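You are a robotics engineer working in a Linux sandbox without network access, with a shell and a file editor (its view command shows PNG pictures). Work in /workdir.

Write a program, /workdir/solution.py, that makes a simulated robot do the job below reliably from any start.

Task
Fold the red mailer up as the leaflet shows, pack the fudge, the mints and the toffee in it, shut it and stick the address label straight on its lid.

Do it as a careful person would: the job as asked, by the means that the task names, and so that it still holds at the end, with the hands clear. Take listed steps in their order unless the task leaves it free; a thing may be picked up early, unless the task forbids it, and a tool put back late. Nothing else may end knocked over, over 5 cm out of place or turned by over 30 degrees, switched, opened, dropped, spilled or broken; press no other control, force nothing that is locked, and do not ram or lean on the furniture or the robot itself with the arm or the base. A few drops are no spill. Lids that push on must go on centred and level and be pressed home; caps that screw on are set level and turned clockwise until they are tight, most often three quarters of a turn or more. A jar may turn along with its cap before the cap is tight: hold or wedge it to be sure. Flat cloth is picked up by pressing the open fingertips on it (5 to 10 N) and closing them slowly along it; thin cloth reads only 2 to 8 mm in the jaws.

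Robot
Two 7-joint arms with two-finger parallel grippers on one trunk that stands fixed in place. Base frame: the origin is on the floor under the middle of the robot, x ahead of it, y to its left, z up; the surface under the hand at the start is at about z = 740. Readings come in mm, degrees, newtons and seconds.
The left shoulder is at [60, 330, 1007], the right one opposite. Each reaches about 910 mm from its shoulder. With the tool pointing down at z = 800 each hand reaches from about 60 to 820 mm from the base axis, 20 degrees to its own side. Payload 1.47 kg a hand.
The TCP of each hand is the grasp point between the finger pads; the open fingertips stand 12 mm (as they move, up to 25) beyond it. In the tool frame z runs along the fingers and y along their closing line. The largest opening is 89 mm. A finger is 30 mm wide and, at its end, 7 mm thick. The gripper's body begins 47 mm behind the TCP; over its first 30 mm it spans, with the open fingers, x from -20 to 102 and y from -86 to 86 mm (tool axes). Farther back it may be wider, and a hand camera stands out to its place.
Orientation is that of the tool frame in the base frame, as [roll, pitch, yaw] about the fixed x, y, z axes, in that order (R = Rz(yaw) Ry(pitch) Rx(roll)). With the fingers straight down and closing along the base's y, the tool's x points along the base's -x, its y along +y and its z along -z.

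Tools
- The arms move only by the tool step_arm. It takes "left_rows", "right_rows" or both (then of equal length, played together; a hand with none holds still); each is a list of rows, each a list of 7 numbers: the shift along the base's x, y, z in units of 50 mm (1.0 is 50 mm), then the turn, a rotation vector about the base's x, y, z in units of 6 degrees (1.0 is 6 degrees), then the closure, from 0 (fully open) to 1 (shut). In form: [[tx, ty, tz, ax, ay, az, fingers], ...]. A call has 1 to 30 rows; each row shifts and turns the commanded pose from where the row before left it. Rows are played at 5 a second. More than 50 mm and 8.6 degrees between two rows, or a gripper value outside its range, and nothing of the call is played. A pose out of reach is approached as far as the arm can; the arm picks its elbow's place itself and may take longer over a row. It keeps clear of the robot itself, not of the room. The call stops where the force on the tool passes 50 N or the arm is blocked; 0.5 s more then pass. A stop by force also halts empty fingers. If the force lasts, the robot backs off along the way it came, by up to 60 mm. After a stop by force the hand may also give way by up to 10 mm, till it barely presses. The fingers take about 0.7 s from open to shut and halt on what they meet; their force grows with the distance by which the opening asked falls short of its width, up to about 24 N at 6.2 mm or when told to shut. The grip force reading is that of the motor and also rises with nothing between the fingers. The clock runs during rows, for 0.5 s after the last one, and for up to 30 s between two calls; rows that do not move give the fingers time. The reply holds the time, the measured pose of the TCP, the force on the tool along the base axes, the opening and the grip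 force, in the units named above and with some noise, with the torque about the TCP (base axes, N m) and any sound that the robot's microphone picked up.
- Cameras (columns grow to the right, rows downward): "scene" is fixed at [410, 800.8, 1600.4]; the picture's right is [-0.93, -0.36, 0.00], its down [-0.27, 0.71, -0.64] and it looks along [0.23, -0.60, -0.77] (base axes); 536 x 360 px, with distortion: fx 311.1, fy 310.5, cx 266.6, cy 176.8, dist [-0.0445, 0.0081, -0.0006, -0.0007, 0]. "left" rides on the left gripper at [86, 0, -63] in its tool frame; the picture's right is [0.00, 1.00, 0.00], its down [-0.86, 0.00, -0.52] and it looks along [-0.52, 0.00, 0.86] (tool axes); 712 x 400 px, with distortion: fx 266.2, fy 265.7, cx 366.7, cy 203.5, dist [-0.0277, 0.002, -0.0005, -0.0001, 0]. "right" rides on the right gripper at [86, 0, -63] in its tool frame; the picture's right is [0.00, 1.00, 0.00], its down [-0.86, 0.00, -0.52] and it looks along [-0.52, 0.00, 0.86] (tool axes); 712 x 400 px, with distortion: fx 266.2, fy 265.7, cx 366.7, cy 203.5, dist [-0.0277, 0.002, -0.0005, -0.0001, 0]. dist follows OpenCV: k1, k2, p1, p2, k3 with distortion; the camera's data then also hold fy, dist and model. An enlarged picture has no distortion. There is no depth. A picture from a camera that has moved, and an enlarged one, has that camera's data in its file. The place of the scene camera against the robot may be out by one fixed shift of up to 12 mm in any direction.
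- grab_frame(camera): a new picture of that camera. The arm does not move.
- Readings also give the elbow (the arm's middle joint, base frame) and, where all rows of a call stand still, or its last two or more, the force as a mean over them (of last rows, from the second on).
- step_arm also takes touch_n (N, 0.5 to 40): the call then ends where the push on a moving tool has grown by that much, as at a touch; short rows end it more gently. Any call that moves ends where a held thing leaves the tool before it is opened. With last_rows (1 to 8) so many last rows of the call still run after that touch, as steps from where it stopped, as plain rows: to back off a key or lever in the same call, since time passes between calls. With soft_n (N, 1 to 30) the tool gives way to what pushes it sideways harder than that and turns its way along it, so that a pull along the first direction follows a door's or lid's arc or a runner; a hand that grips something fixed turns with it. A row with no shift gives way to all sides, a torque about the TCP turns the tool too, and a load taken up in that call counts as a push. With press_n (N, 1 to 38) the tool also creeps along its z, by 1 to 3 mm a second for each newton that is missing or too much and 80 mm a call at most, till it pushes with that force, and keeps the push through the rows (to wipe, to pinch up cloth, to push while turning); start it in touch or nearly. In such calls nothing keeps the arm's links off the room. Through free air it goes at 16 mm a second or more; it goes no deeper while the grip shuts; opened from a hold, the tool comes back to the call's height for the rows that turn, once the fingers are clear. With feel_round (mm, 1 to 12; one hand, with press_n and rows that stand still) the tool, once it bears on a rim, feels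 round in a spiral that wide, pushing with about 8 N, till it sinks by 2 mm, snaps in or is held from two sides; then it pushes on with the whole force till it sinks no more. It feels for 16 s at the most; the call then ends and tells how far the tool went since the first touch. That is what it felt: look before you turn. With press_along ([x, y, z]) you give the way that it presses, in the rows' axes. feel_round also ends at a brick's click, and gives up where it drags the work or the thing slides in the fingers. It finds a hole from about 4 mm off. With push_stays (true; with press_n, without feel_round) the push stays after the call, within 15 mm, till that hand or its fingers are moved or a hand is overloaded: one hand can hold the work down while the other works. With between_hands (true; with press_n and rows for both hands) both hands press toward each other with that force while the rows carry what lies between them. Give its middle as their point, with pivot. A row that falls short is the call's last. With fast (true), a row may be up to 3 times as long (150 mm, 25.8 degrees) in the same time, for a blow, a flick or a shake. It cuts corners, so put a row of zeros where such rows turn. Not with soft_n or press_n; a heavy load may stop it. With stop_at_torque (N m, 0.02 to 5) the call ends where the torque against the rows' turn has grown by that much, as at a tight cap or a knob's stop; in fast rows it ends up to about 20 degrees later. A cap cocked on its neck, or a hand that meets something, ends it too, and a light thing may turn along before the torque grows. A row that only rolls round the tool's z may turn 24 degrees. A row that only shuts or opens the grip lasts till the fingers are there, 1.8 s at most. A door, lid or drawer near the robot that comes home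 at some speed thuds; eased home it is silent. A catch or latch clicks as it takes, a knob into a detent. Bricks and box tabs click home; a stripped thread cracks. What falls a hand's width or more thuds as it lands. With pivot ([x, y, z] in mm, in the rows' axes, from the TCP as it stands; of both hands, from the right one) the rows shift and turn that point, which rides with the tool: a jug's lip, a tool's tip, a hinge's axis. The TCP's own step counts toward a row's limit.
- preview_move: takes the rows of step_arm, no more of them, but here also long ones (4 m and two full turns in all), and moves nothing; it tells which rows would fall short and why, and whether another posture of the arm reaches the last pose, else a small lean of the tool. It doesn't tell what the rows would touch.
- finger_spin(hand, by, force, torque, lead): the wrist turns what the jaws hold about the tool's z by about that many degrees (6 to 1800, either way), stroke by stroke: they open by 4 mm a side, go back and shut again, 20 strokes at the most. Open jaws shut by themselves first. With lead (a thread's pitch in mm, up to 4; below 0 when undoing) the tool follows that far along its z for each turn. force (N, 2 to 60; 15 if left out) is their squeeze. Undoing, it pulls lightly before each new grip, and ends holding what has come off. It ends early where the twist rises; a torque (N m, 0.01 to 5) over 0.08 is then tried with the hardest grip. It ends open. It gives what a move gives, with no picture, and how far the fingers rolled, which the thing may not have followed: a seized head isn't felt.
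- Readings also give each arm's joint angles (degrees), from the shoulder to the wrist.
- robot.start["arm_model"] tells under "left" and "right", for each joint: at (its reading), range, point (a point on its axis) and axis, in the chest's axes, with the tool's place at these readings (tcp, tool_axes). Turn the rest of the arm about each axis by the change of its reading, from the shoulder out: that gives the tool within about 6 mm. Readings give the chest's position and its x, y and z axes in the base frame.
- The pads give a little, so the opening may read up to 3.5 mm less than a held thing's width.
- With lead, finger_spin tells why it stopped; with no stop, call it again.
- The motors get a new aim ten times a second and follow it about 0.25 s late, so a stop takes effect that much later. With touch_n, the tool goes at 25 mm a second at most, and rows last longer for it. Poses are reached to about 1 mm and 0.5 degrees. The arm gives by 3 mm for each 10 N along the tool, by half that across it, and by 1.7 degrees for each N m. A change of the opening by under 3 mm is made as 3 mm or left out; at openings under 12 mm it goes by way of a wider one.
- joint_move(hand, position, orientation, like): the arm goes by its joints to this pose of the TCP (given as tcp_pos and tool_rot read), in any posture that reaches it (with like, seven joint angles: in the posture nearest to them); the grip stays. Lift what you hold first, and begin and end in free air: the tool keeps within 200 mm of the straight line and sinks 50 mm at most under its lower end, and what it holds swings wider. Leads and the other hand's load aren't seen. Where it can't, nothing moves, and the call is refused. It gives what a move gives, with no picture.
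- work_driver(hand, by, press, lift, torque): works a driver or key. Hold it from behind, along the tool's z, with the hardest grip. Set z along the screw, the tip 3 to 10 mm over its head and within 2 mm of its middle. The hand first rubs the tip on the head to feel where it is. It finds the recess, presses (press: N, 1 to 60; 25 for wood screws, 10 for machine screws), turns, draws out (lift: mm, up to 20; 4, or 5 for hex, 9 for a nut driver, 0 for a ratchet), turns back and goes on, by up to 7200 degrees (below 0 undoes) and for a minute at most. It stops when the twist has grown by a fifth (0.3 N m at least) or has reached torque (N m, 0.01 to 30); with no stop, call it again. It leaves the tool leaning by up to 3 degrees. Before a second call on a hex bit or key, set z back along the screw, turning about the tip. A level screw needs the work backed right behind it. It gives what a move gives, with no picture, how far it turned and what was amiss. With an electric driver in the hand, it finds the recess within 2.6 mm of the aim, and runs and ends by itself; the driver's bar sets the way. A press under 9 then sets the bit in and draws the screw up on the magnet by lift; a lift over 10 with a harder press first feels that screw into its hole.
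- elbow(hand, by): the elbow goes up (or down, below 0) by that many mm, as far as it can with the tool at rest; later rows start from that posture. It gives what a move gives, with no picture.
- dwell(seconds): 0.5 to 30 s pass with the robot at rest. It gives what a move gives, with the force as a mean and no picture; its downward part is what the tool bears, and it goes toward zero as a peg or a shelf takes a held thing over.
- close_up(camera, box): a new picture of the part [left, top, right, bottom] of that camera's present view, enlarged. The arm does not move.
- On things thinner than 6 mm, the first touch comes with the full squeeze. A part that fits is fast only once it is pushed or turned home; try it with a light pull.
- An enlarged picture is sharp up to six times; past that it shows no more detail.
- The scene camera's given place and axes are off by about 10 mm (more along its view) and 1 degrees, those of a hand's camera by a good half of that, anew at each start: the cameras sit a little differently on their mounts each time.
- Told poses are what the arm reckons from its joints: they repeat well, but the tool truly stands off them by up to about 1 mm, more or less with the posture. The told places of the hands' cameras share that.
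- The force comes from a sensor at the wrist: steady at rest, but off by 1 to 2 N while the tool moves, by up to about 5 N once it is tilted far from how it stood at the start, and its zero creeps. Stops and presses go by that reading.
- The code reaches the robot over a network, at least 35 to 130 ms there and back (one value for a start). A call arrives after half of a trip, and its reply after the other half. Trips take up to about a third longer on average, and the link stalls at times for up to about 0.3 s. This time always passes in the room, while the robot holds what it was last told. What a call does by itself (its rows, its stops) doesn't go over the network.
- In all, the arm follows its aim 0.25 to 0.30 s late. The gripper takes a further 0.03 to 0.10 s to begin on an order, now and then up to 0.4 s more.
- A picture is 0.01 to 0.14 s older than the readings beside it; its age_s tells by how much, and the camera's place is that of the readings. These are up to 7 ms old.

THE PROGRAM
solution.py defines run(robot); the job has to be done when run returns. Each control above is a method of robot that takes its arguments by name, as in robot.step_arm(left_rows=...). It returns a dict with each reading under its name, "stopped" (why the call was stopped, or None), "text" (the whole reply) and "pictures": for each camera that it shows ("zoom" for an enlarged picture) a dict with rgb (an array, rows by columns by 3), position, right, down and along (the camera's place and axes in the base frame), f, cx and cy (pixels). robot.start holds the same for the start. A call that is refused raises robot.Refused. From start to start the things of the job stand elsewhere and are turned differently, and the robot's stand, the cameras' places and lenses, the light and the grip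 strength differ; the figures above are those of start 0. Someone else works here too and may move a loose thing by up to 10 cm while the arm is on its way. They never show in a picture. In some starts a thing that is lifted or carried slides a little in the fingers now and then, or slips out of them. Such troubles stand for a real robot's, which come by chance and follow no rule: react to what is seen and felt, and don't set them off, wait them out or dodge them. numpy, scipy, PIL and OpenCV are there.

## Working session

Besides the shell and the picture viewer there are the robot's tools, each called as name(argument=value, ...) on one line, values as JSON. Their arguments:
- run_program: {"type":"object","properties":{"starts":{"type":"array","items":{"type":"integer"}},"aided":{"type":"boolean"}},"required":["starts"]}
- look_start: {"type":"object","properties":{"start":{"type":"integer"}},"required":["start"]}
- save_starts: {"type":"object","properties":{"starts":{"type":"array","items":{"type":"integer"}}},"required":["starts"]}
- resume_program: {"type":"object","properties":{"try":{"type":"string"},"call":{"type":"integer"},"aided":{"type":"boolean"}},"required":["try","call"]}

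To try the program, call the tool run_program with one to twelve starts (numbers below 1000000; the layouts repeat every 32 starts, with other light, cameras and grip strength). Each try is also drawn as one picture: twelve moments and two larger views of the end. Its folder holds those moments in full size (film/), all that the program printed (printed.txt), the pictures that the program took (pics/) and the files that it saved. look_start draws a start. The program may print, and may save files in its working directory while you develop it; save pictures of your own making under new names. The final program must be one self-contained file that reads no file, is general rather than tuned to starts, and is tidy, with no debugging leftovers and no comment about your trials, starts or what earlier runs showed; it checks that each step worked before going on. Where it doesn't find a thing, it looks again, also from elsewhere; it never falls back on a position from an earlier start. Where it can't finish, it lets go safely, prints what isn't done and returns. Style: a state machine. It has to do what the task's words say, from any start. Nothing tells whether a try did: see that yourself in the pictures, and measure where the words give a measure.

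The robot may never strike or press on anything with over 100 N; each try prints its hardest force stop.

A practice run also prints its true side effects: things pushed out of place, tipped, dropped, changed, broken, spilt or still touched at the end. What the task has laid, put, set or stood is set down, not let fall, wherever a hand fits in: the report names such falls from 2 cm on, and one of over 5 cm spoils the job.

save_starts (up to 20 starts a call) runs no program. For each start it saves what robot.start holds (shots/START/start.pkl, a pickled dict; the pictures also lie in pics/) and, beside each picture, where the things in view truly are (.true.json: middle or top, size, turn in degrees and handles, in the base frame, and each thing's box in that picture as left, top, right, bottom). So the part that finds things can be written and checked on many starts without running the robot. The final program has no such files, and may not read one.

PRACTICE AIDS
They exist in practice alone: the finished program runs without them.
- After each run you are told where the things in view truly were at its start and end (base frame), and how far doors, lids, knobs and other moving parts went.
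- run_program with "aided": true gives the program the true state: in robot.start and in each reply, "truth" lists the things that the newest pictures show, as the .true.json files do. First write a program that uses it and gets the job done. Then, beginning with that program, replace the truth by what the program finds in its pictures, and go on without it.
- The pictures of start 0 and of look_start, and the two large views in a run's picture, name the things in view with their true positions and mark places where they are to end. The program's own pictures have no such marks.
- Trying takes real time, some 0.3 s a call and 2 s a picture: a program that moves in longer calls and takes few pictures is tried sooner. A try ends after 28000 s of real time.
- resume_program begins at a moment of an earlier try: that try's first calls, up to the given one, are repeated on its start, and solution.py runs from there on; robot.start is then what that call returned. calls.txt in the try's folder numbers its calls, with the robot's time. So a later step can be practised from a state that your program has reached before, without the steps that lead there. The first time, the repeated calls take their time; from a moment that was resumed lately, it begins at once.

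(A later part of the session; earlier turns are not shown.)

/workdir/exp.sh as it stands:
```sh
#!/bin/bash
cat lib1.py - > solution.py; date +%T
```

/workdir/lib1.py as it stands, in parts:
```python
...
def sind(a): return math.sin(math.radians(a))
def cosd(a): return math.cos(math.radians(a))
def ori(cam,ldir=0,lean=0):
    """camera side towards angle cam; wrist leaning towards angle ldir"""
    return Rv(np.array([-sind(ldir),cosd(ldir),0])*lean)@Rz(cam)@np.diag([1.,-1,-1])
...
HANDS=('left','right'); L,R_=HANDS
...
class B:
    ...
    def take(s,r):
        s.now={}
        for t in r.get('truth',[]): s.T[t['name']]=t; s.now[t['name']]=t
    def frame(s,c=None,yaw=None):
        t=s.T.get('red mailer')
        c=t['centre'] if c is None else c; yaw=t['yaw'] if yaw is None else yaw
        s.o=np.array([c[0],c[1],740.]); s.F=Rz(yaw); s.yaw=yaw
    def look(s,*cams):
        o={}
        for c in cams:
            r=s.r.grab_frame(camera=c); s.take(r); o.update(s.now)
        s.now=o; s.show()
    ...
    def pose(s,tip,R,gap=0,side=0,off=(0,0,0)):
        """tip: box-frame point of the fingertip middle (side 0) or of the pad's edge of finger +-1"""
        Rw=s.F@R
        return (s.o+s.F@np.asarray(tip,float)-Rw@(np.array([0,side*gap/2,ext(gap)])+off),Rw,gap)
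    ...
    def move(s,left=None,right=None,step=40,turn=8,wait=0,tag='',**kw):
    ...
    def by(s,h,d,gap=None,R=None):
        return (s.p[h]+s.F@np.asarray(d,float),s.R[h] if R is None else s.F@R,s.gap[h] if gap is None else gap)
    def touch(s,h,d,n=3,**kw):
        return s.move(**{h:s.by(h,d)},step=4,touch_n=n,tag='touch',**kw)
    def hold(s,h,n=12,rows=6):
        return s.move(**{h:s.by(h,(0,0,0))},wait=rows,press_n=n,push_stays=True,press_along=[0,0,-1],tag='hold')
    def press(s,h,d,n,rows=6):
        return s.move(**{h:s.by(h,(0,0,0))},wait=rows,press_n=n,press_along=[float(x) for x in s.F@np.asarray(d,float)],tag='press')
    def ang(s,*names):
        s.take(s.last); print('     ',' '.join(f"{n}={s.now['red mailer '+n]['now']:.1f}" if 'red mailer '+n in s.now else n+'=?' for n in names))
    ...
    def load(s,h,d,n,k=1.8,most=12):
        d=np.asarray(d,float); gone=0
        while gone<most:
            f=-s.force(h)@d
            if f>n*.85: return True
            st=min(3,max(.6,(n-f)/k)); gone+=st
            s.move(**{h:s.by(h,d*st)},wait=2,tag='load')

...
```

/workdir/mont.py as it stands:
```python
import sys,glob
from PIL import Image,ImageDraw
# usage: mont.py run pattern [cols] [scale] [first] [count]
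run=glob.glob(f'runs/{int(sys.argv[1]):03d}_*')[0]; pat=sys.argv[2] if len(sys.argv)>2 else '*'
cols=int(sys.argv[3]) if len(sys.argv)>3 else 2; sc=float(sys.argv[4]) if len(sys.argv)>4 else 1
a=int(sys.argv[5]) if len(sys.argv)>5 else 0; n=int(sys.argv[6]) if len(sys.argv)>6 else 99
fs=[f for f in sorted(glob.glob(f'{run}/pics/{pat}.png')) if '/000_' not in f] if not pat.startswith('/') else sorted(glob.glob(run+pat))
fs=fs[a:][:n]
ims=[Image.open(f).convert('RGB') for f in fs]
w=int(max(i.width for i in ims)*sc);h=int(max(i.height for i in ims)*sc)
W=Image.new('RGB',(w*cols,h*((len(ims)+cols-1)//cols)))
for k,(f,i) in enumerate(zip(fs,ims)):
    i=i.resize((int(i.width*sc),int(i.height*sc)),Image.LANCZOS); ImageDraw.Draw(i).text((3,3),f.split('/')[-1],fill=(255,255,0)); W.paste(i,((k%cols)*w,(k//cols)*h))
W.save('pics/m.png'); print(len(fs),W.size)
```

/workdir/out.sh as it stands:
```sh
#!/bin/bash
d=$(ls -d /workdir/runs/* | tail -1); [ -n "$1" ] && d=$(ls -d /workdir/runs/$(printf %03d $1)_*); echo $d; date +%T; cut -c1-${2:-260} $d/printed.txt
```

View /workdir/pics/top0.png

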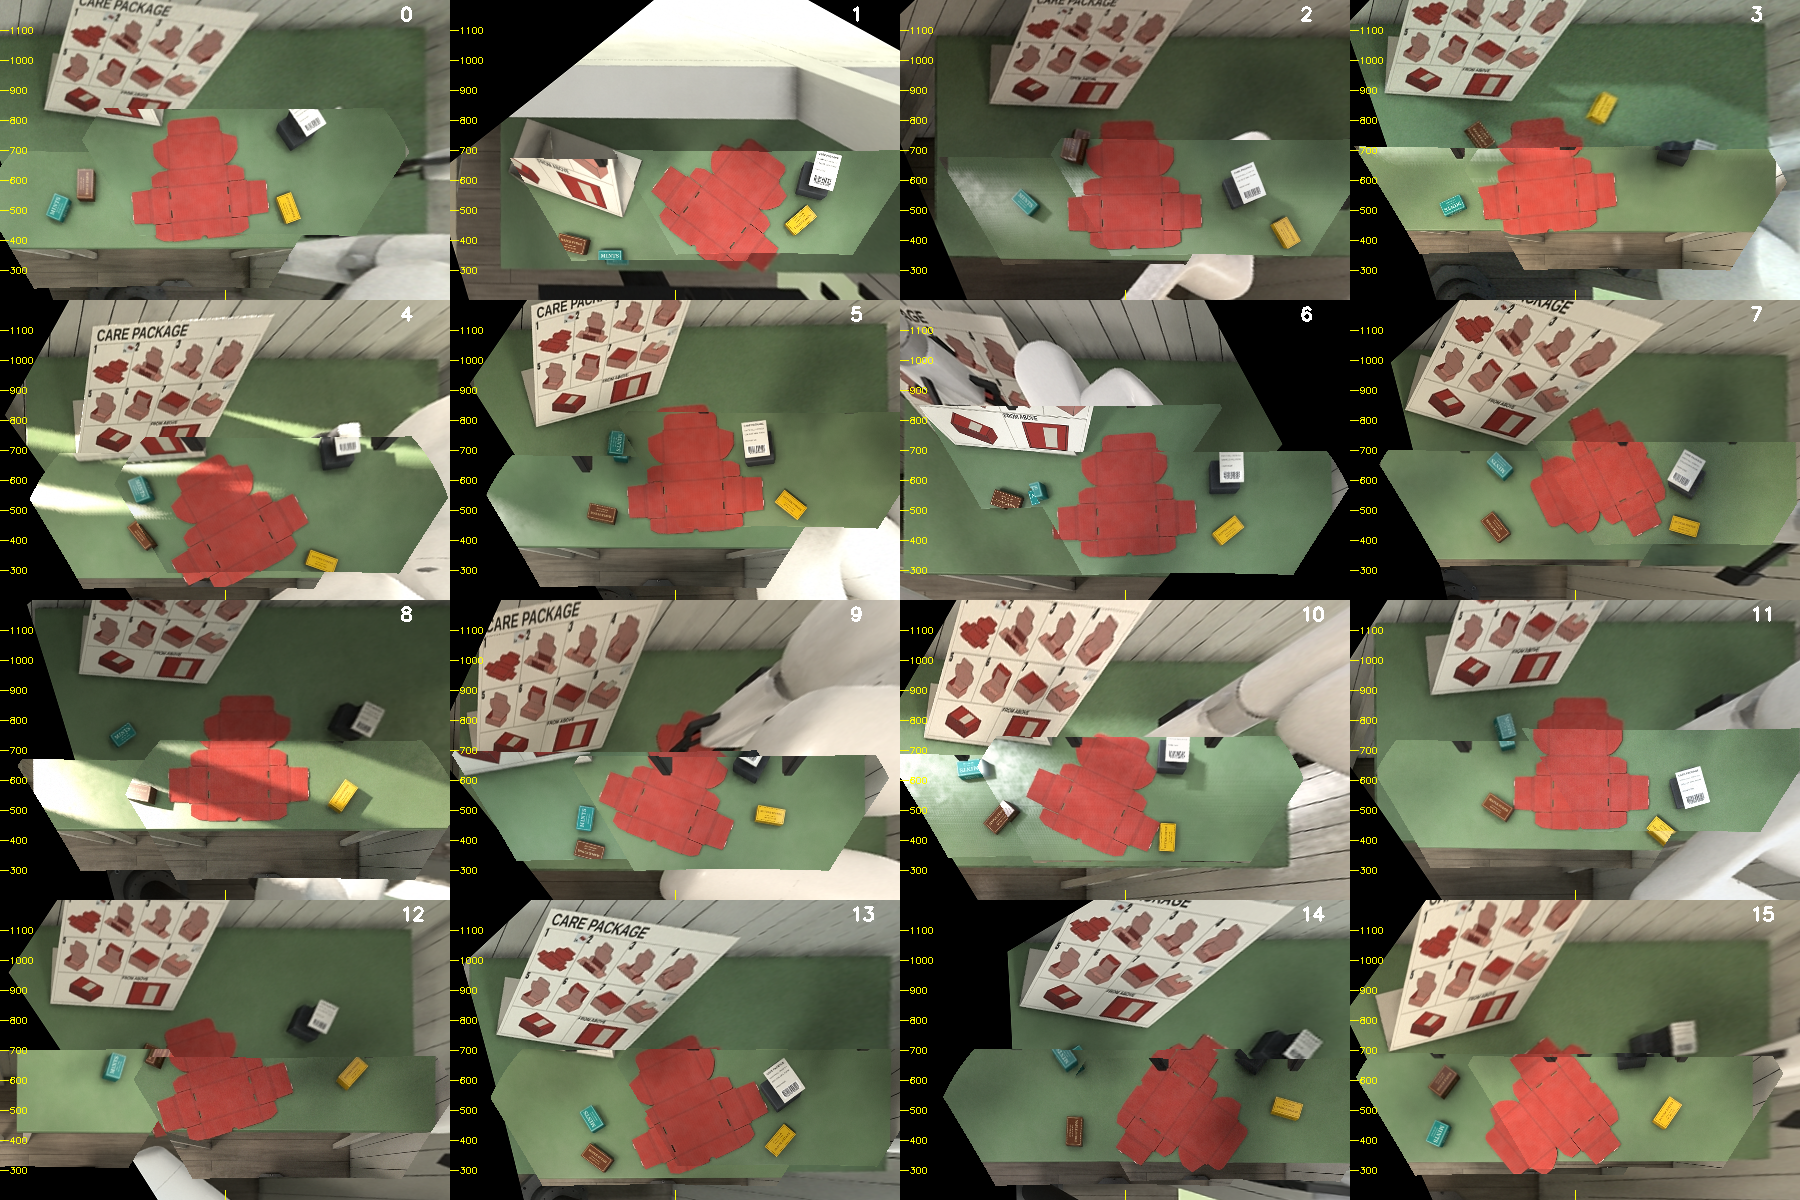

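View /workdir/pics/top1.png

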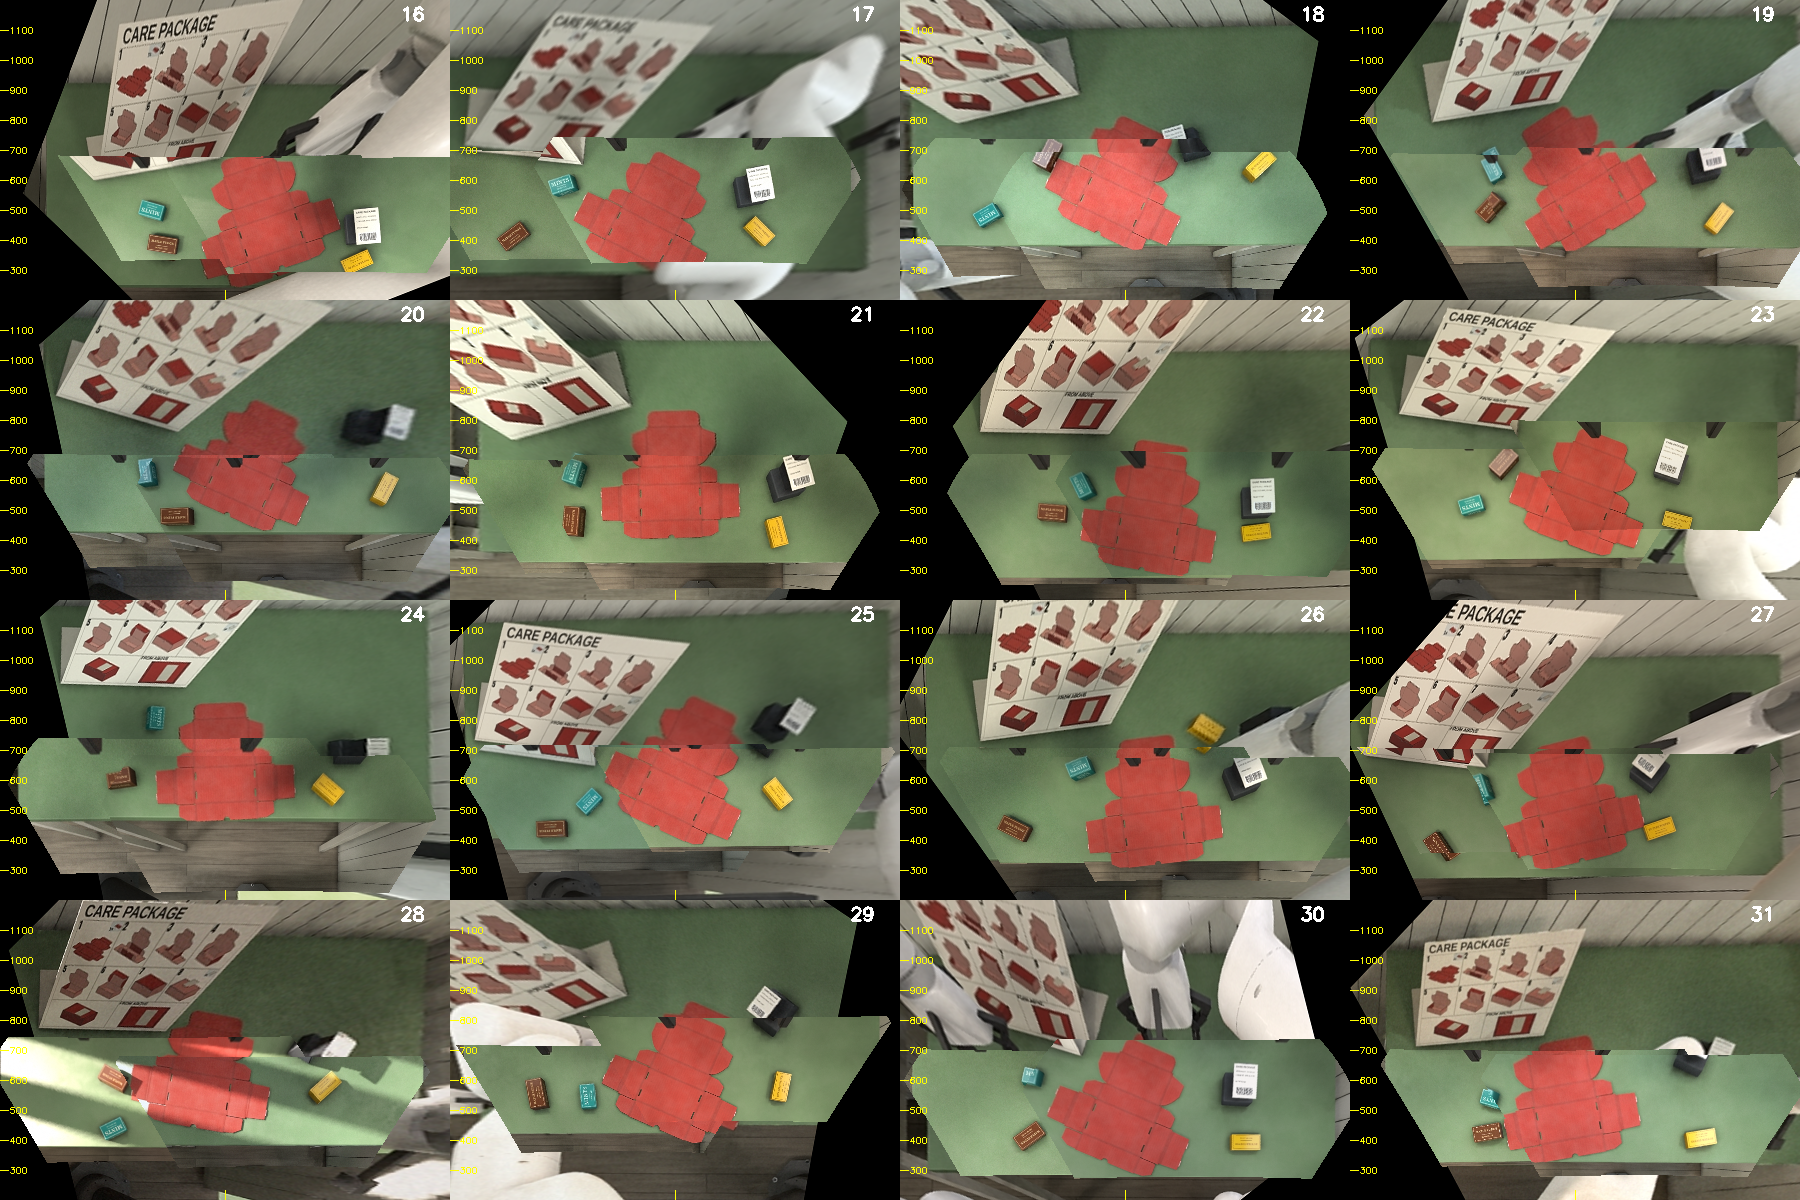

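```bash
cd /workdir; ./exp.sh <<'E'
def go(robot):
    b=B(robot); b.frame()
    Rl=ori(-90)
    b.move(left=b.pose((0,0,100),Rl,88.7),right=b.pose((220,-100,150),Rl,0))
    b.look('left')
    b.move(left=b.pose((0,0,8),Rl,88.7))
    b.press(L,(0,0,-1),6)
    b.frame((455,40),-90)
    t=b.pose((0,0,1),Rl,88.7); t[0][2]=b.p[L][2]
    b.move(left=t,step=8,turn=2,wait=1,press_n=6)
    b.move(left=b.by(L,(0,0,100)))
    b.look('left')
    b.frame()
    Rl=ori(-90,180,32)
    def at(a,rr,lean,u):
        R=ori(-90,-90,lean)
        return b.pose((u,-59-rr*cosd(a)-1.4*sind(a),1.4+rr*sind(a)-1.4*cosd(a)),R,0,off=(-14,0,0))
    b.move(left=b.pose((0,22,100),Rl,0),right=at(-15,75,45,60))
    b.move(left=b.pose((0,22,9),Rl,0))
    b.hold(L,20,8)
    b.move(right=at(-15,48,45,60))
    b.look('right')
    def arc(a,rr=48): return at(a,rr,np.interp(a,[30,80],[45,0]),np.interp(a,[30,70],[60,80]))
    b.move(right=arc(0))
    for a in (10,20,30,40,60):
        b.move(right=[arc(a-5),arc(a)],wait=2); b.ang('front wall')
    last=30
    b.move(right=[arc(a) for a in range(60,last-1,-10)],wait=2,tag='back'); b.ang('front wall')
    for top in (90,110,130,150,170):
        b.move(right=[arc(a) for a in range(last,top+1,10)],wait=2); b.ang('front wall')
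        last=top-70
        b.move(right=[arc(a) for a in range(top,last-1,-10)],wait=2,tag='back'); b.ang('front wall')
        b.last=robot.dwell(seconds=3); b.ang('front wall')
    b.look('right')
    b.last=robot.dwell(seconds=10); b.ang('front wall')
E
```

```text
17:36:04
```

run_program(starts=[0], aided=true)

```text
start 0: the program ran to its end; ended at 93 s after 36 calls; force stops 0; side effects: care box is still touched; care box front is still touched; picture: runs/017_start0/film.png
truly, at the start (base frame, mm): red mailer middle [525.0, 89.0, 741.0], turned -85.0 degrees; fudge middle [573.0, 452.0, 749.0], turned 178.0 degrees; red mailer inside top [529.0, 90.0, 743.0], turned -85.0 degrees; mints middle [502.0, 538.0, 749.0], turned -22.0 degrees; toffee middle [504.0, -200.0, 749.0], turned -159.0 degrees; address label middle [749.0, -229.0, 810.0], turned -56.0 degrees; red mailer right wall top middle [540.0, -75.0, 741.0], turned to 0.0 degrees (shut 90.0, open 0.0); red mailer right outer wall middle [537.0, -43.0, 741.0], turned to -0.0 degrees (shut 90.0, open 0.0); red mailer right inner wall middle [543.0, -107.0, 741.0], turned to 0.0 degrees (shut 90.0, open 0.0); red mailer right back ear middle [623.0, -28.0, 741.0], turned to 0.0 degrees (shut 90.0, open 0.0); red mailer right front ear middle [450.0, -44.0, 741.0], turned to -0.0 degrees (shut 90.0, open 0.0); red mailer left front ear middle [426.0, 206.0, 741.0], turned to -0.0 degrees (shut 90.0, open 0.0); red mailer right lid wing middle [710.0, -7.0, 741.0], turned to 0.0 degrees (shut 90.0, open 0.0); red mailer back wall middle [612.0, 97.0, 741.0], turned to -0.0 degrees (shut 90.0, open 0.0); red mailer front wall middle [437.0, 81.0, 741.0], turned to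 0.0 degrees (shut 90.0, open 0.0); red mailer left inner wall middle [506.0, 285.0, 741.0], turned to 0.0 degrees (shut 90.0, open 0.0)
truly, at the end (base frame, mm): red mailer middle [486.0, 61.0, 741.0], turned -84.0 degrees; fudge middle [573.0, 452.0, 749.0], turned 178.0 degrees; red mailer inside top [490.0, 61.0, 743.0], turned -84.0 degrees; mints middle [502.0, 538.0, 749.0], turned -22.0 degrees; toffee middle [504.0, -200.0, 749.0], turned -160.0 degrees; address label middle [749.0, -229.0, 810.0], turned -56.0 degrees; red mailer right front ear middle [427.0, -67.0, 770.0], turned to -35.3 degrees (shut 90.0, open 0.0); red mailer back wall middle [573.0, 70.0, 742.0], turned to 0.1 degrees (shut 90.0, open 0.0); red mailer front wall middle [429.0, 55.0, 770.0], turned to 94.6 degrees (shut 90.0, open 0.0); red mailer right outer wall middle [500.0, -71.0, 742.0], turned to 0.1 degrees (shut 90.0, open 0.0); red mailer left outer wall middle [472.0, 193.0, 741.0], turned to 0.0 degrees (shut 90.0, open 0.0); red mailer left back ear middle [559.0, 195.0, 742.0], turned to 0.0 degrees (shut 90.0, open 0.0); red mailer right wall top middle [503.0, -103.0, 742.0], turned to 0.1 degrees (shut 90.0, open 0.0); red mailer left front ear middle [402.0, 174.0, 770.0], turned to -35.3 degrees (shut 90.0, open 0.0); red mailer right back ear middle [585.0, -55.0, 742.0], turned to 0.0 degrees (shut 90.0, open 0.0); red mailer left wall top middle [468.0, 225.0, 742.0], turned to 0.0 degrees (shut 90.0, open 0.0)
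truly, parts that move: red mailer right wall top turns from 90 (shut) to 0 (open) degrees: 0 at the start, 0 to 0.1 on the way, 0.1 at the end; red mailer right outer wall turns from 90 (shut) to 0 (open) degrees: -0 at the start, -0 to 0.5 on the way, 0.1 at the end; red mailer right inner wall turns from 90 (shut) to 0 (open) degrees: 0 at the start, 0 to 0 on the way, 0 at the end; red mailer right back ear turns from 90 (shut) to 0 (open) degrees: 0 at the start, 0 to 0 on the way, 0 at the end; red mailer right front ear turns from 90 (shut) to 0 (open) degrees: -0 at the start, -73 to 0.9 on the way, -35.3 at the end; red mailer left front ear turns from 90 (shut) to 0 (open) degrees: -0 at the start, -73 to -0 on the way, -35.3 at the end; red mailer right lid wing turns from 90 (shut) to 0 (open) degrees: 0 at the start, 0 to 0 on the way, 0 at the end; red mailer back wall turns from 90 (shut) to 0 (open) degrees: -0 at the start, -0 to 0.3 on the way, 0.1 at the end
 F[-1.1  2.6  5.9] g89.1
   9.9            l [ -1.2  -1.  100.4] F[-0.2  0.1 -0.1] g88.7
  TRUTH back_wall=-0 front_wall=0 Lback_ear=0 Lfront_ear=0 Louter_wall=0 Rback_ear=0 Rfront_ear=0 Rinner_wall=-0 Router_wall=0 Rwall_top=-0 red mailer:[481.0, 63.0, 742.0],-85.0,0
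  14.9            l [ 0.6 20.9 98.5] F[-0.6  0.6 -0.4] g0.0 | r [  60.7 -140.1  -29.8] F[-0.1 -0.2  0.1] g0.0
  16.1            l [ 0.4 21.2  8.4] F[-0.9  0.5 -0.4] g0.0
  18.5 hold       l [ 0.6 21.5  3.7] F[-5.5 -3.9 17.3] g0.0
  19.4            r [  61.3 -117.9  -23.2] F[ 0.4 -5.2 -1.1] g0.0
  TRUTH back_wall=0 front_wall=0 Lback_ear=0 Lfront_ear=0 Louter_wall=0 Lwall_top=0 lid=0 Rback_ear=0 Rfront_ear=1 Router_wall=0 red mailer:[481.0, 63.0, 741.0],-86.0,0
  20.3            r [  61.5 -117.8  -11.5] F[ 0.3 -2.6 -3.7] g0.0
  21.7            r [  61.7 -116.7   -3.3] F[ 1.  -2.2 -4.3] g0.0
      front wall=14.9
  23.2            r [  61.8 -114.3    5.3] F[ 1.  -2.4 -4.3] g0.0
      front wall=22.9
  24.6            r [  61.5 -111.1   13.5] F[ 1.4 -2.4 -4.1] g0.0
      front wall=31.5
  26.1            r [  64.8 -108.4   22.5] F[-1.3 -3.2 -3.2] g0.0
      front wall=39.5
  27.7            r [ 74.2 -98.2  38.6] F[-1.6 -4.1 -0.3] g0.0
      front wall=56.9
  31.0 back       r [  60.2 -111.1   14.5] F[-0.2 -0.1  0. ] g0.0
      front wall=29.8
  34.4            r [ 79.7 -75.8  49.7] F[ 0.2 -3.9  1.9] g0.0
      front wall=83.6
  38.0 back       r [  60.1 -114.2    6.4] F[-0.2 -0.1  0.1] g0.0
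      front wall=41.3
      front wall=41.3
  45.6            r [ 79.3 -59.3  48. ] F[ 0.7 -3.6  3.4] g0.0
      front wall=102.8
  49.1 back       r [  65.  -107.8   23. ] F[-0.1 -0.   0.1] g0.0
      front wall=52.0
      front wall=52.0
  56.5            r [ 79.7 -42.4  40.4] F[-0.4 -2.4  3.8] g0.0
      front wall=125.5
  59.5 back       r [ 74.8 -97.5  38.1] F[-0.1 -0.1  0.2] g0.0
      front wall=64.2
      front wall=64.2
  66.5            r [ 79.9 -32.5  30.6] F[ 2.5 -7.9 11.2] g0.0
      front wall=142.6
  69.2 back       r [ 80.3 -82.4  48.9] F[ 0.1 -0.4  0.2] g0.0
      front wall=77.1
      front wall=77.1
  75.8            r [ 79.5 -25.8  18.1] F[  7.6 -14.3  26.5] g0.0
      front wall=160.1
  78.4 back       r [ 79.9 -65.6  49. ] F[-0.1 -1.   0.3] g0.0
      front wall=94.4
      front wall=94.6
  TRUTH back_wall=0 front_wall=95 Lback_ear=0 Lfront_ear=-35 Louter_wall=0 Lwall_top=0 Rback_ear=0 Rfront_ear=-35 Router_wall=0 Rwall_top=0 red mailer:[486.0, 61.0, 741.0],-84.0,0
      front wall=94.6
```

```bash
cd /workdir; ./out.sh | head -24; python3 mont.py 17 '*'
```

```text
/workdir/runs/017_start0
17:38:41
   2.3            l [ -0.9   0.3 100.3] F[-0.3  0.4  0.6] g88.7 | r [220.6 -99.6 149.9] F[0. 0. 0.] g0.0
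  TRUTH back_wall=-0 front_wall=0 Lback_ear=0 Lfront_ear=-0 Louter_wall=-0 Lwall_top=0 Rback_ear=0 Rfront_ear=-0 Router_wall=-0 Rwall_top=0 red mailer:[525.0, 89.0, 741.0],-85.0,0
   3.6            l [ 0.1 -0.6  7.8] F[ 0.1 -0.   0. ] g88.7
   5.6 press      l [0.1 0.4 3.9] F[-0.4 -1.2  4.7] g89.1
   8.7            l [-0.9  0.7  3.7] F[-1.1  2.6  5.9] g89.1
   9.9            l [ -1.2  -1.  100.4] F[-0.2  0.1 -0.1] g88.7
  TRUTH back_wall=-0 front_wall=0 Lback_ear=0 Lfront_ear=0 Louter_wall=0 Rback_ear=0 Rfront_ear=0 Rinner_wall=-0 Router_wall=0 Rwall_top=-0 red mailer:[481.0, 63.0, 742.0],-85.0,0
  14.9            l [ 0.6 20.9 98.5] F[-0.6  0.6 -0.4] g0.0 | r [  60.7 -140.1  -29.8] F[-0.1 -0.2  0.1] g0.0
  16.1            l [ 0.4 21.2  8.4] F[-0.9  0.5 -0.4] g0.0
  18.5 hold       l [ 0.6 21.5  3.7] F[-5.5 -3.9 17.3] g0.0
  19.4            r [  61.3 -117.9  -23.2] F[ 0.4 -5.2 -1.1] g0.0
  TRUTH back_wall=0 front_wall=0 Lback_ear=0 Lfront_ear=0 Louter_wall=0 Lwall_top=0 lid=0 Rback_ear=0 Rfront_ear=1 Router_wall=0 red mailer:[481.0, 63.0, 741.0],-86.0,0
  20.3            r [  61.5 -117.8  -11.5] F[ 0.3 -2.6 -3.7] g0.0
  21.7            r [  61.7 -116.7   -3.3] F[ 1.  -2.2 -4.3] g0.0
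      front wall=14.9
  23.2            r [  61.8 -114.3    5.3] F[ 1.  -2.4 -4.3] g0.0
      front wall=22.9
  24.6            r [  61.5 -111.1   13.5] F[ 1.4 -2.4 -4.1] g0.0
      front wall=31.5
  26.1            r [  64.8 -108.4   22.5] F[-1.3 -3.2 -3.2] g0.0
      front wall=39.5
  27.7            r [ 74.2 -98.2  38.6] F[-1.6 -4.1 -0.3] g0.0
4 (1424, 800)
```

View /workdir/pics/m.png

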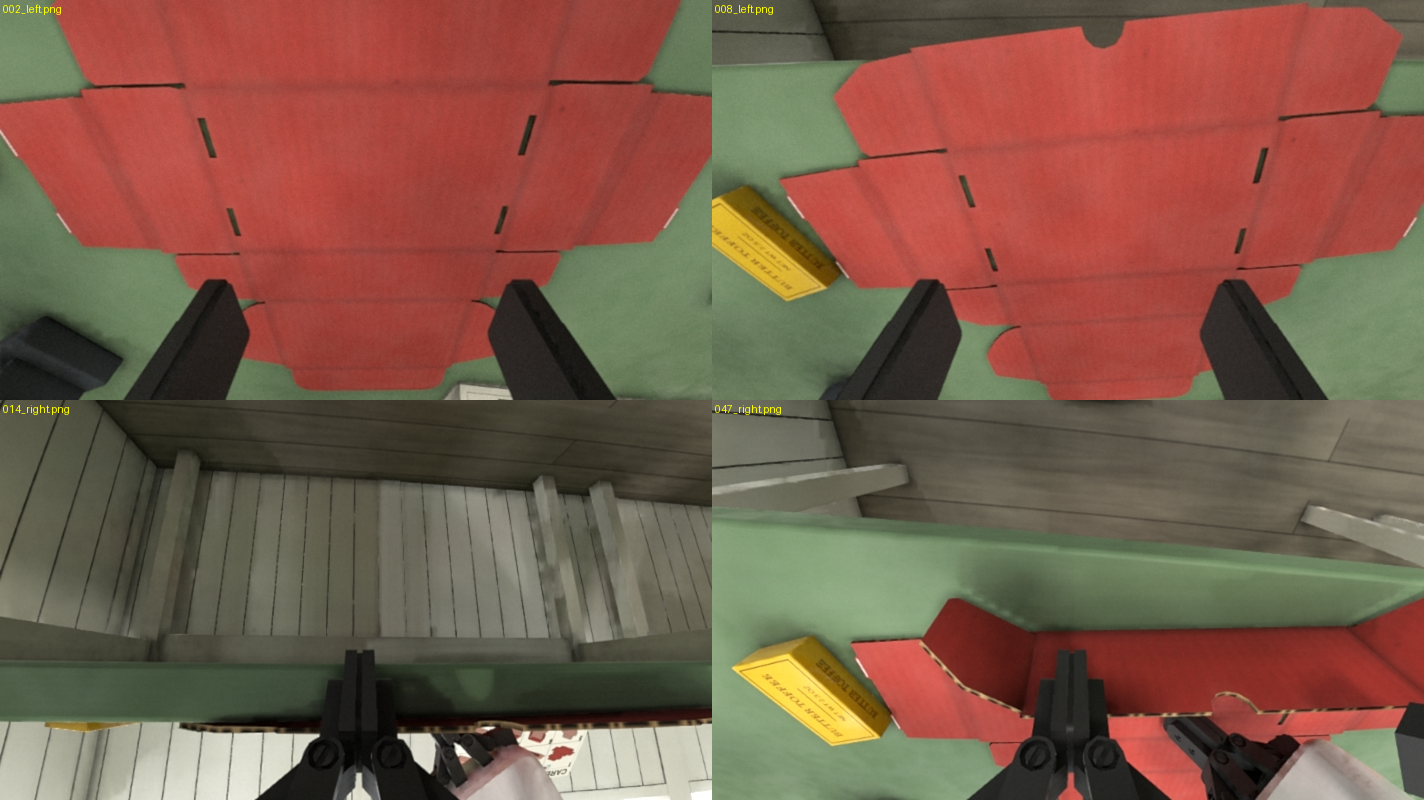

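```bash
cd /workdir; ./exp.sh <<'E'
def go(robot):
    b=B(robot); b.frame()
    b.move(left=b.pose((0,0,100),ori(-90),88.7),right=b.pose((220,-100,150),ori(-90),0))
    b.look('left')
    def drag(name,R,gap,n,d,z=12):
        b.take(b.last); c0=np.array(b.T['red mailer']['centre']); b.frame()
        b.move(left=b.pose((0,30,40),R,gap)); b.move(left=b.pose((0,30,z),R,gap))
        b.press(L,(0,0,-1),n,8)
        b.move(left=b.by(L,d),step=5,press_n=n,press_along=[0,0,-1],tag=name)
        b.move(left=b.by(L,(0,0,30)))
        b.take(b.last); t=b.T['red mailer']; print('   ==>',name,d,b.F.T@(np.array(t['centre'])-c0),t['yaw'])
    say=b.say; b.say=lambda tag='',hs=HANDS: say(tag,hs) if tag not in('','press') else None
    drag('open15',ori(-90),88.7,15,(0,-30,0))
    drag('open3',ori(-90),88.7,3,(0,30,0))
    drag('shut10',ori(-90),0,10,(0,-30,0))
    drag('tiltx20',ori(-90,90,20),80,10,(0,30,0),16)
    drag('tiltx40',ori(-90,90,40),80,10,(0,-30,0),20)
    drag('tiltx8',ori(-90,90,8),80,10,(0,30,0),12)
    b.say=say
    b.frame()
    Rr=ori(0,-90,3); Rl=ori(-90,150,32)
    # pad of the finger on the -v side
    side=1 if (Rr@[0,1,0])[1]<0 else -1
    b.move(left=b.pose((28,35,100),Rl,0),right=b.pose((30,-124,100),Rr,70,side))
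    b.look('right')
    b.move(left=b.pose((28,35,12),Rl,0),right=b.pose((30,-124,10),Rr,70,side))
    b.hold(L,20,8)
    b.touch(R_,(0,0,-25))
    b.move(right=b.by(R_,(0,5,0.2)),wait=1); b.load(R_,(0,1,0),7,most=12)
    for i in range(6):
        b.move(right=b.by(R_,(0,.2*i,3)),wait=2); b.ang('front wall')
    b.look('right')
E
```

```text
17:40:52
```

run_program(starts=[0], aided=true)

```text
start 0: the program ran to its end; ended at 76 s after 50 calls; force stops 0; side effects: care box is still touched; care box front is still touched; picture: runs/018_start0/film.png
truly, at the start (base frame, mm): red mailer middle [525.0, 89.0, 741.0], turned -85.0 degrees; fudge middle [573.0, 452.0, 749.0], turned 178.0 degrees; red mailer inside top [529.0, 90.0, 743.0], turned -85.0 degrees; mints middle [502.0, 538.0, 749.0], turned -22.0 degrees; toffee middle [504.0, -200.0, 749.0], turned -159.0 degrees; address label middle [749.0, -229.0, 810.0], turned -56.0 degrees; red mailer right wall top middle [540.0, -75.0, 741.0], turned to 0.0 degrees (shut 90.0, open 0.0); red mailer right outer wall middle [537.0, -43.0, 741.0], turned to -0.0 degrees (shut 90.0, open 0.0); red mailer right inner wall middle [543.0, -107.0, 741.0], turned to 0.0 degrees (shut 90.0, open 0.0); red mailer right back ear middle [623.0, -28.0, 741.0], turned to 0.0 degrees (shut 90.0, open 0.0); red mailer right front ear middle [450.0, -44.0, 741.0], turned to -0.0 degrees (shut 90.0, open 0.0); red mailer left front ear middle [426.0, 206.0, 741.0], turned to -0.0 degrees (shut 90.0, open 0.0); red mailer right lid wing middle [710.0, -7.0, 741.0], turned to 0.0 degrees (shut 90.0, open 0.0); red mailer back wall middle [612.0, 97.0, 741.0], turned to -0.0 degrees (shut 90.0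, open 0.0); red mailer front wall middle [437.0, 81.0, 741.0], turned to 0.0 degrees (shut 90.0, open 0.0); red mailer left inner wall middle [506.0, 285.0, 741.0], turned to 0.0 degrees (shut 90.0, open 0.0)
truly, at the end (base frame, mm): red mailer middle [533.0, 83.0, 745.0], turned -85.0 degrees; fudge middle [573.0, 452.0, 749.0], turned 178.0 degrees; red mailer inside top [537.0, 84.0, 746.0], turned -85.0 degrees; mints middle [502.0, 538.0, 749.0], turned -22.0 degrees; toffee middle [504.0, -200.0, 749.0], turned -159.0 degrees; address label middle [749.0, -229.0, 810.0], turned -56.0 degrees; red mailer front wall middle [446.0, 76.0, 753.0], turned to 5.4 degrees (shut 90.0, open 0.0); red mailer back wall middle [621.0, 90.0, 741.0], turned to 3.5 degrees (shut 90.0, open 0.0); red mailer right front ear middle [458.0, -49.0, 753.0], turned to 0.0 degrees (shut 90.0, open 0.0); red mailer right back ear middle [630.0, -35.0, 741.0], turned to 0.0 degrees (shut 90.0, open 0.0); red mailer right outer wall middle [544.0, -49.0, 745.0], turned to 0.5 degrees (shut 90.0, open 0.0); red mailer lid middle [707.0, 97.0, 742.0], turned to -0.0 degrees (shut 90.0, open 0.0); red mailer right wall top middle [547.0, -81.0, 746.0], turned to -0.0 degrees (shut 90.0, open 0.0); red mailer left back ear middle [609.0, 216.0, 742.0], turned to 0.4 degrees (shut 90.0, open 0.0); red mailer left outer wall middle [523.0, 215.0, 745.0], turned to 0.4 degrees (shut 90.0, open 0.0); red mailer left front ear middle [437.0, 202.0, 753.0], turned to 0.3 degrees (shut 90.0, open 0.0)
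truly, parts that move: red mailer right wall top turns from 90 (shut) to 0 (open) degrees: 0 at the start, 0 to 0 on the way, -0 at the end; red mailer right outer wall turns from 90 (shut) to 0 (open) degrees: -0 at the start, -0 to 0.5 on the way, 0.5 at the end; red mailer right inner wall turns from 90 (shut) to 0 (open) degrees: 0 at the start, 0 to 0 on the way, 0 at the end; red mailer right back ear turns from 90 (shut) to 0 (open) degrees: 0 at the start, 0 to 0 on the way, 0 at the end; red mailer right front ear turns from 90 (shut) to 0 (open) degrees: -0 at the start, -0 to -0 on the way, 0 at the end; red mailer left front ear turns from 90 (shut) to 0 (open) degrees: -0 at the start, -0 to 0.3 on the way, 0.3 at the end; red mailer right lid wing turns from 90 (shut) to 0 (open) degrees: 0 at the start, 0 to 0 on the way, 0 at the end; red mailer back wall turns from 90 (shut) to 0 (open) degrees: -0 at the start, -0 to 3.5 on the way, 3.5 at the end
    l [1.6 5.9 2.5] F[-0.3  4.7  9.3] g91.1
  NOTE ['stopped in row 1 (left hand): the held thing left the tool; the commanded pose is now the measured one']
   ==> open15 (0, -30, 0) [  1.  -23.2   1. ] -85.0
  16.2 open3      l [ 1.  59.4  4. ] F[ 0.3 -1.5  3.1] g88.7
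   ==> open3 (0, 30, 0) [-0. 11.  0.] -85.0
  23.6 shut10     l [-0.6  4.8  4. ] F[-0.6  3.1  8.4] g0.0
   ==> shut10 (0, -30, 0) [  0.9 -12.1   0. ] -85.0
  32.2 tiltx20    l [ 0.3 56.1  8.4] F[ 0.6 -3.6  7.6] g81.3
   ==> tiltx20 (0, 30, 0) [ 2.  22.9  0. ] -85.0
  39.5 tiltx40    l [-1.   4.2 11.4] F[1.6 4.1 8.6] g81.6
  NOTE ['stopped in row 1 (left hand): the held thing left the tool; the commanded pose is now the measured one']
   ==> tiltx40 (0, -30, 0) [  0.2 -21.1   0. ] -85.0
  47.6 tiltx8     l [ 0.9 59.8  4.6] F[ 0.2 -3.6  7.8] g80.9
  NOTE ['stopped in row 1 (left hand): the held thing left the tool; the commanded pose is now the measured one']
   ==> tiltx8 (0, 30, 0) [ 1.3 26.   0. ] -85.0
  57.1            l [ 28.3  35.3 100. ] F[ 0.1  0.5 -0.5] g0.0 | r [ 31.3 -89.5 100.8] F[-0.  -0.1 -0.1] g68.3
  TRUTH back_wall=0 front_wall=0 Lback_ear=0 Lfront_ear=0 Louter_wall=0 lid=-0 Rback_ear=0 Rfront_ear=0 Router_wall=0 Rwall_top=-0 red mailer:[529.0, 84.0, 742.0],-85.0,0
  58.5            l [29.1 35.2 12.3] F[ 0.1  0.6 -0.8] g0.0 | r [ 31.1 -89.9  10.7] F[ 0.3 -0.1  0.2] g68.7
  60.9 hold       l [29.3 36.8  7.4] F[-3.6 -5.4 16.3] g0.0
  62.3 touch      r [ 31.4 -89.7   3.3] F[-0.1 -0.2  0.3] g68.7
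  63.4            r [ 31.5 -84.9   3.2] F[ 0.1 -0.5  0.7] g68.7
  64.6 load       r [ 31.7 -82.3   3.3] F[ 0.1 -0.2  0.2] g68.3
  65.8 load       r [ 31.2 -80.3   2.9] F[ 0.1 -2.8  0.9] g69.4
  67.1 load       r [ 31.  -79.1   2.9] F[ 0.9 -4.9  1.4] g69.7
  68.3 load       r [ 30.8 -78.6   2.8] F[ 1.5 -6.   2.1] g70.0
  69.6            r [ 31.2 -78.6   4.6] F[ 0.  -4.5 -0.6] g69.4
      front wall=1.7
  70.8            r [ 31.2 -78.4   7.1] F[ 0.3 -4.1 -1.1] g69.4
      front wall=3.2
  72.0            r [ 31.3 -77.9  10.2] F[ 0.6 -4.7 -1. ] g69.7
      front wall=3.9
  73.3            r [ 31.4 -77.8  13.5] F[ 0.7 -4.9 -1.1] g69.7
      front wall=4.4
  74.5            r [ 31.3 -77.4  15.9] F[ 0.4 -5.1 -1. ] g69.7
      front wall=4.7
  75.7            r [ 31.  -76.4  18.9] F[ 0.6 -6.2 -1. ] g69.7
      front wall=5.4
  TRUTH back_wall=4 front_wall=5 Lback_ear=0 Lfront_ear=0 Louter_wall=0 lid=-0 Rback_ear=0 Rfront_ear=0 Router_wall=0 Rwall_top=-0 red mailer:[533.0, 83.0, 745.0],-85.0,4
```

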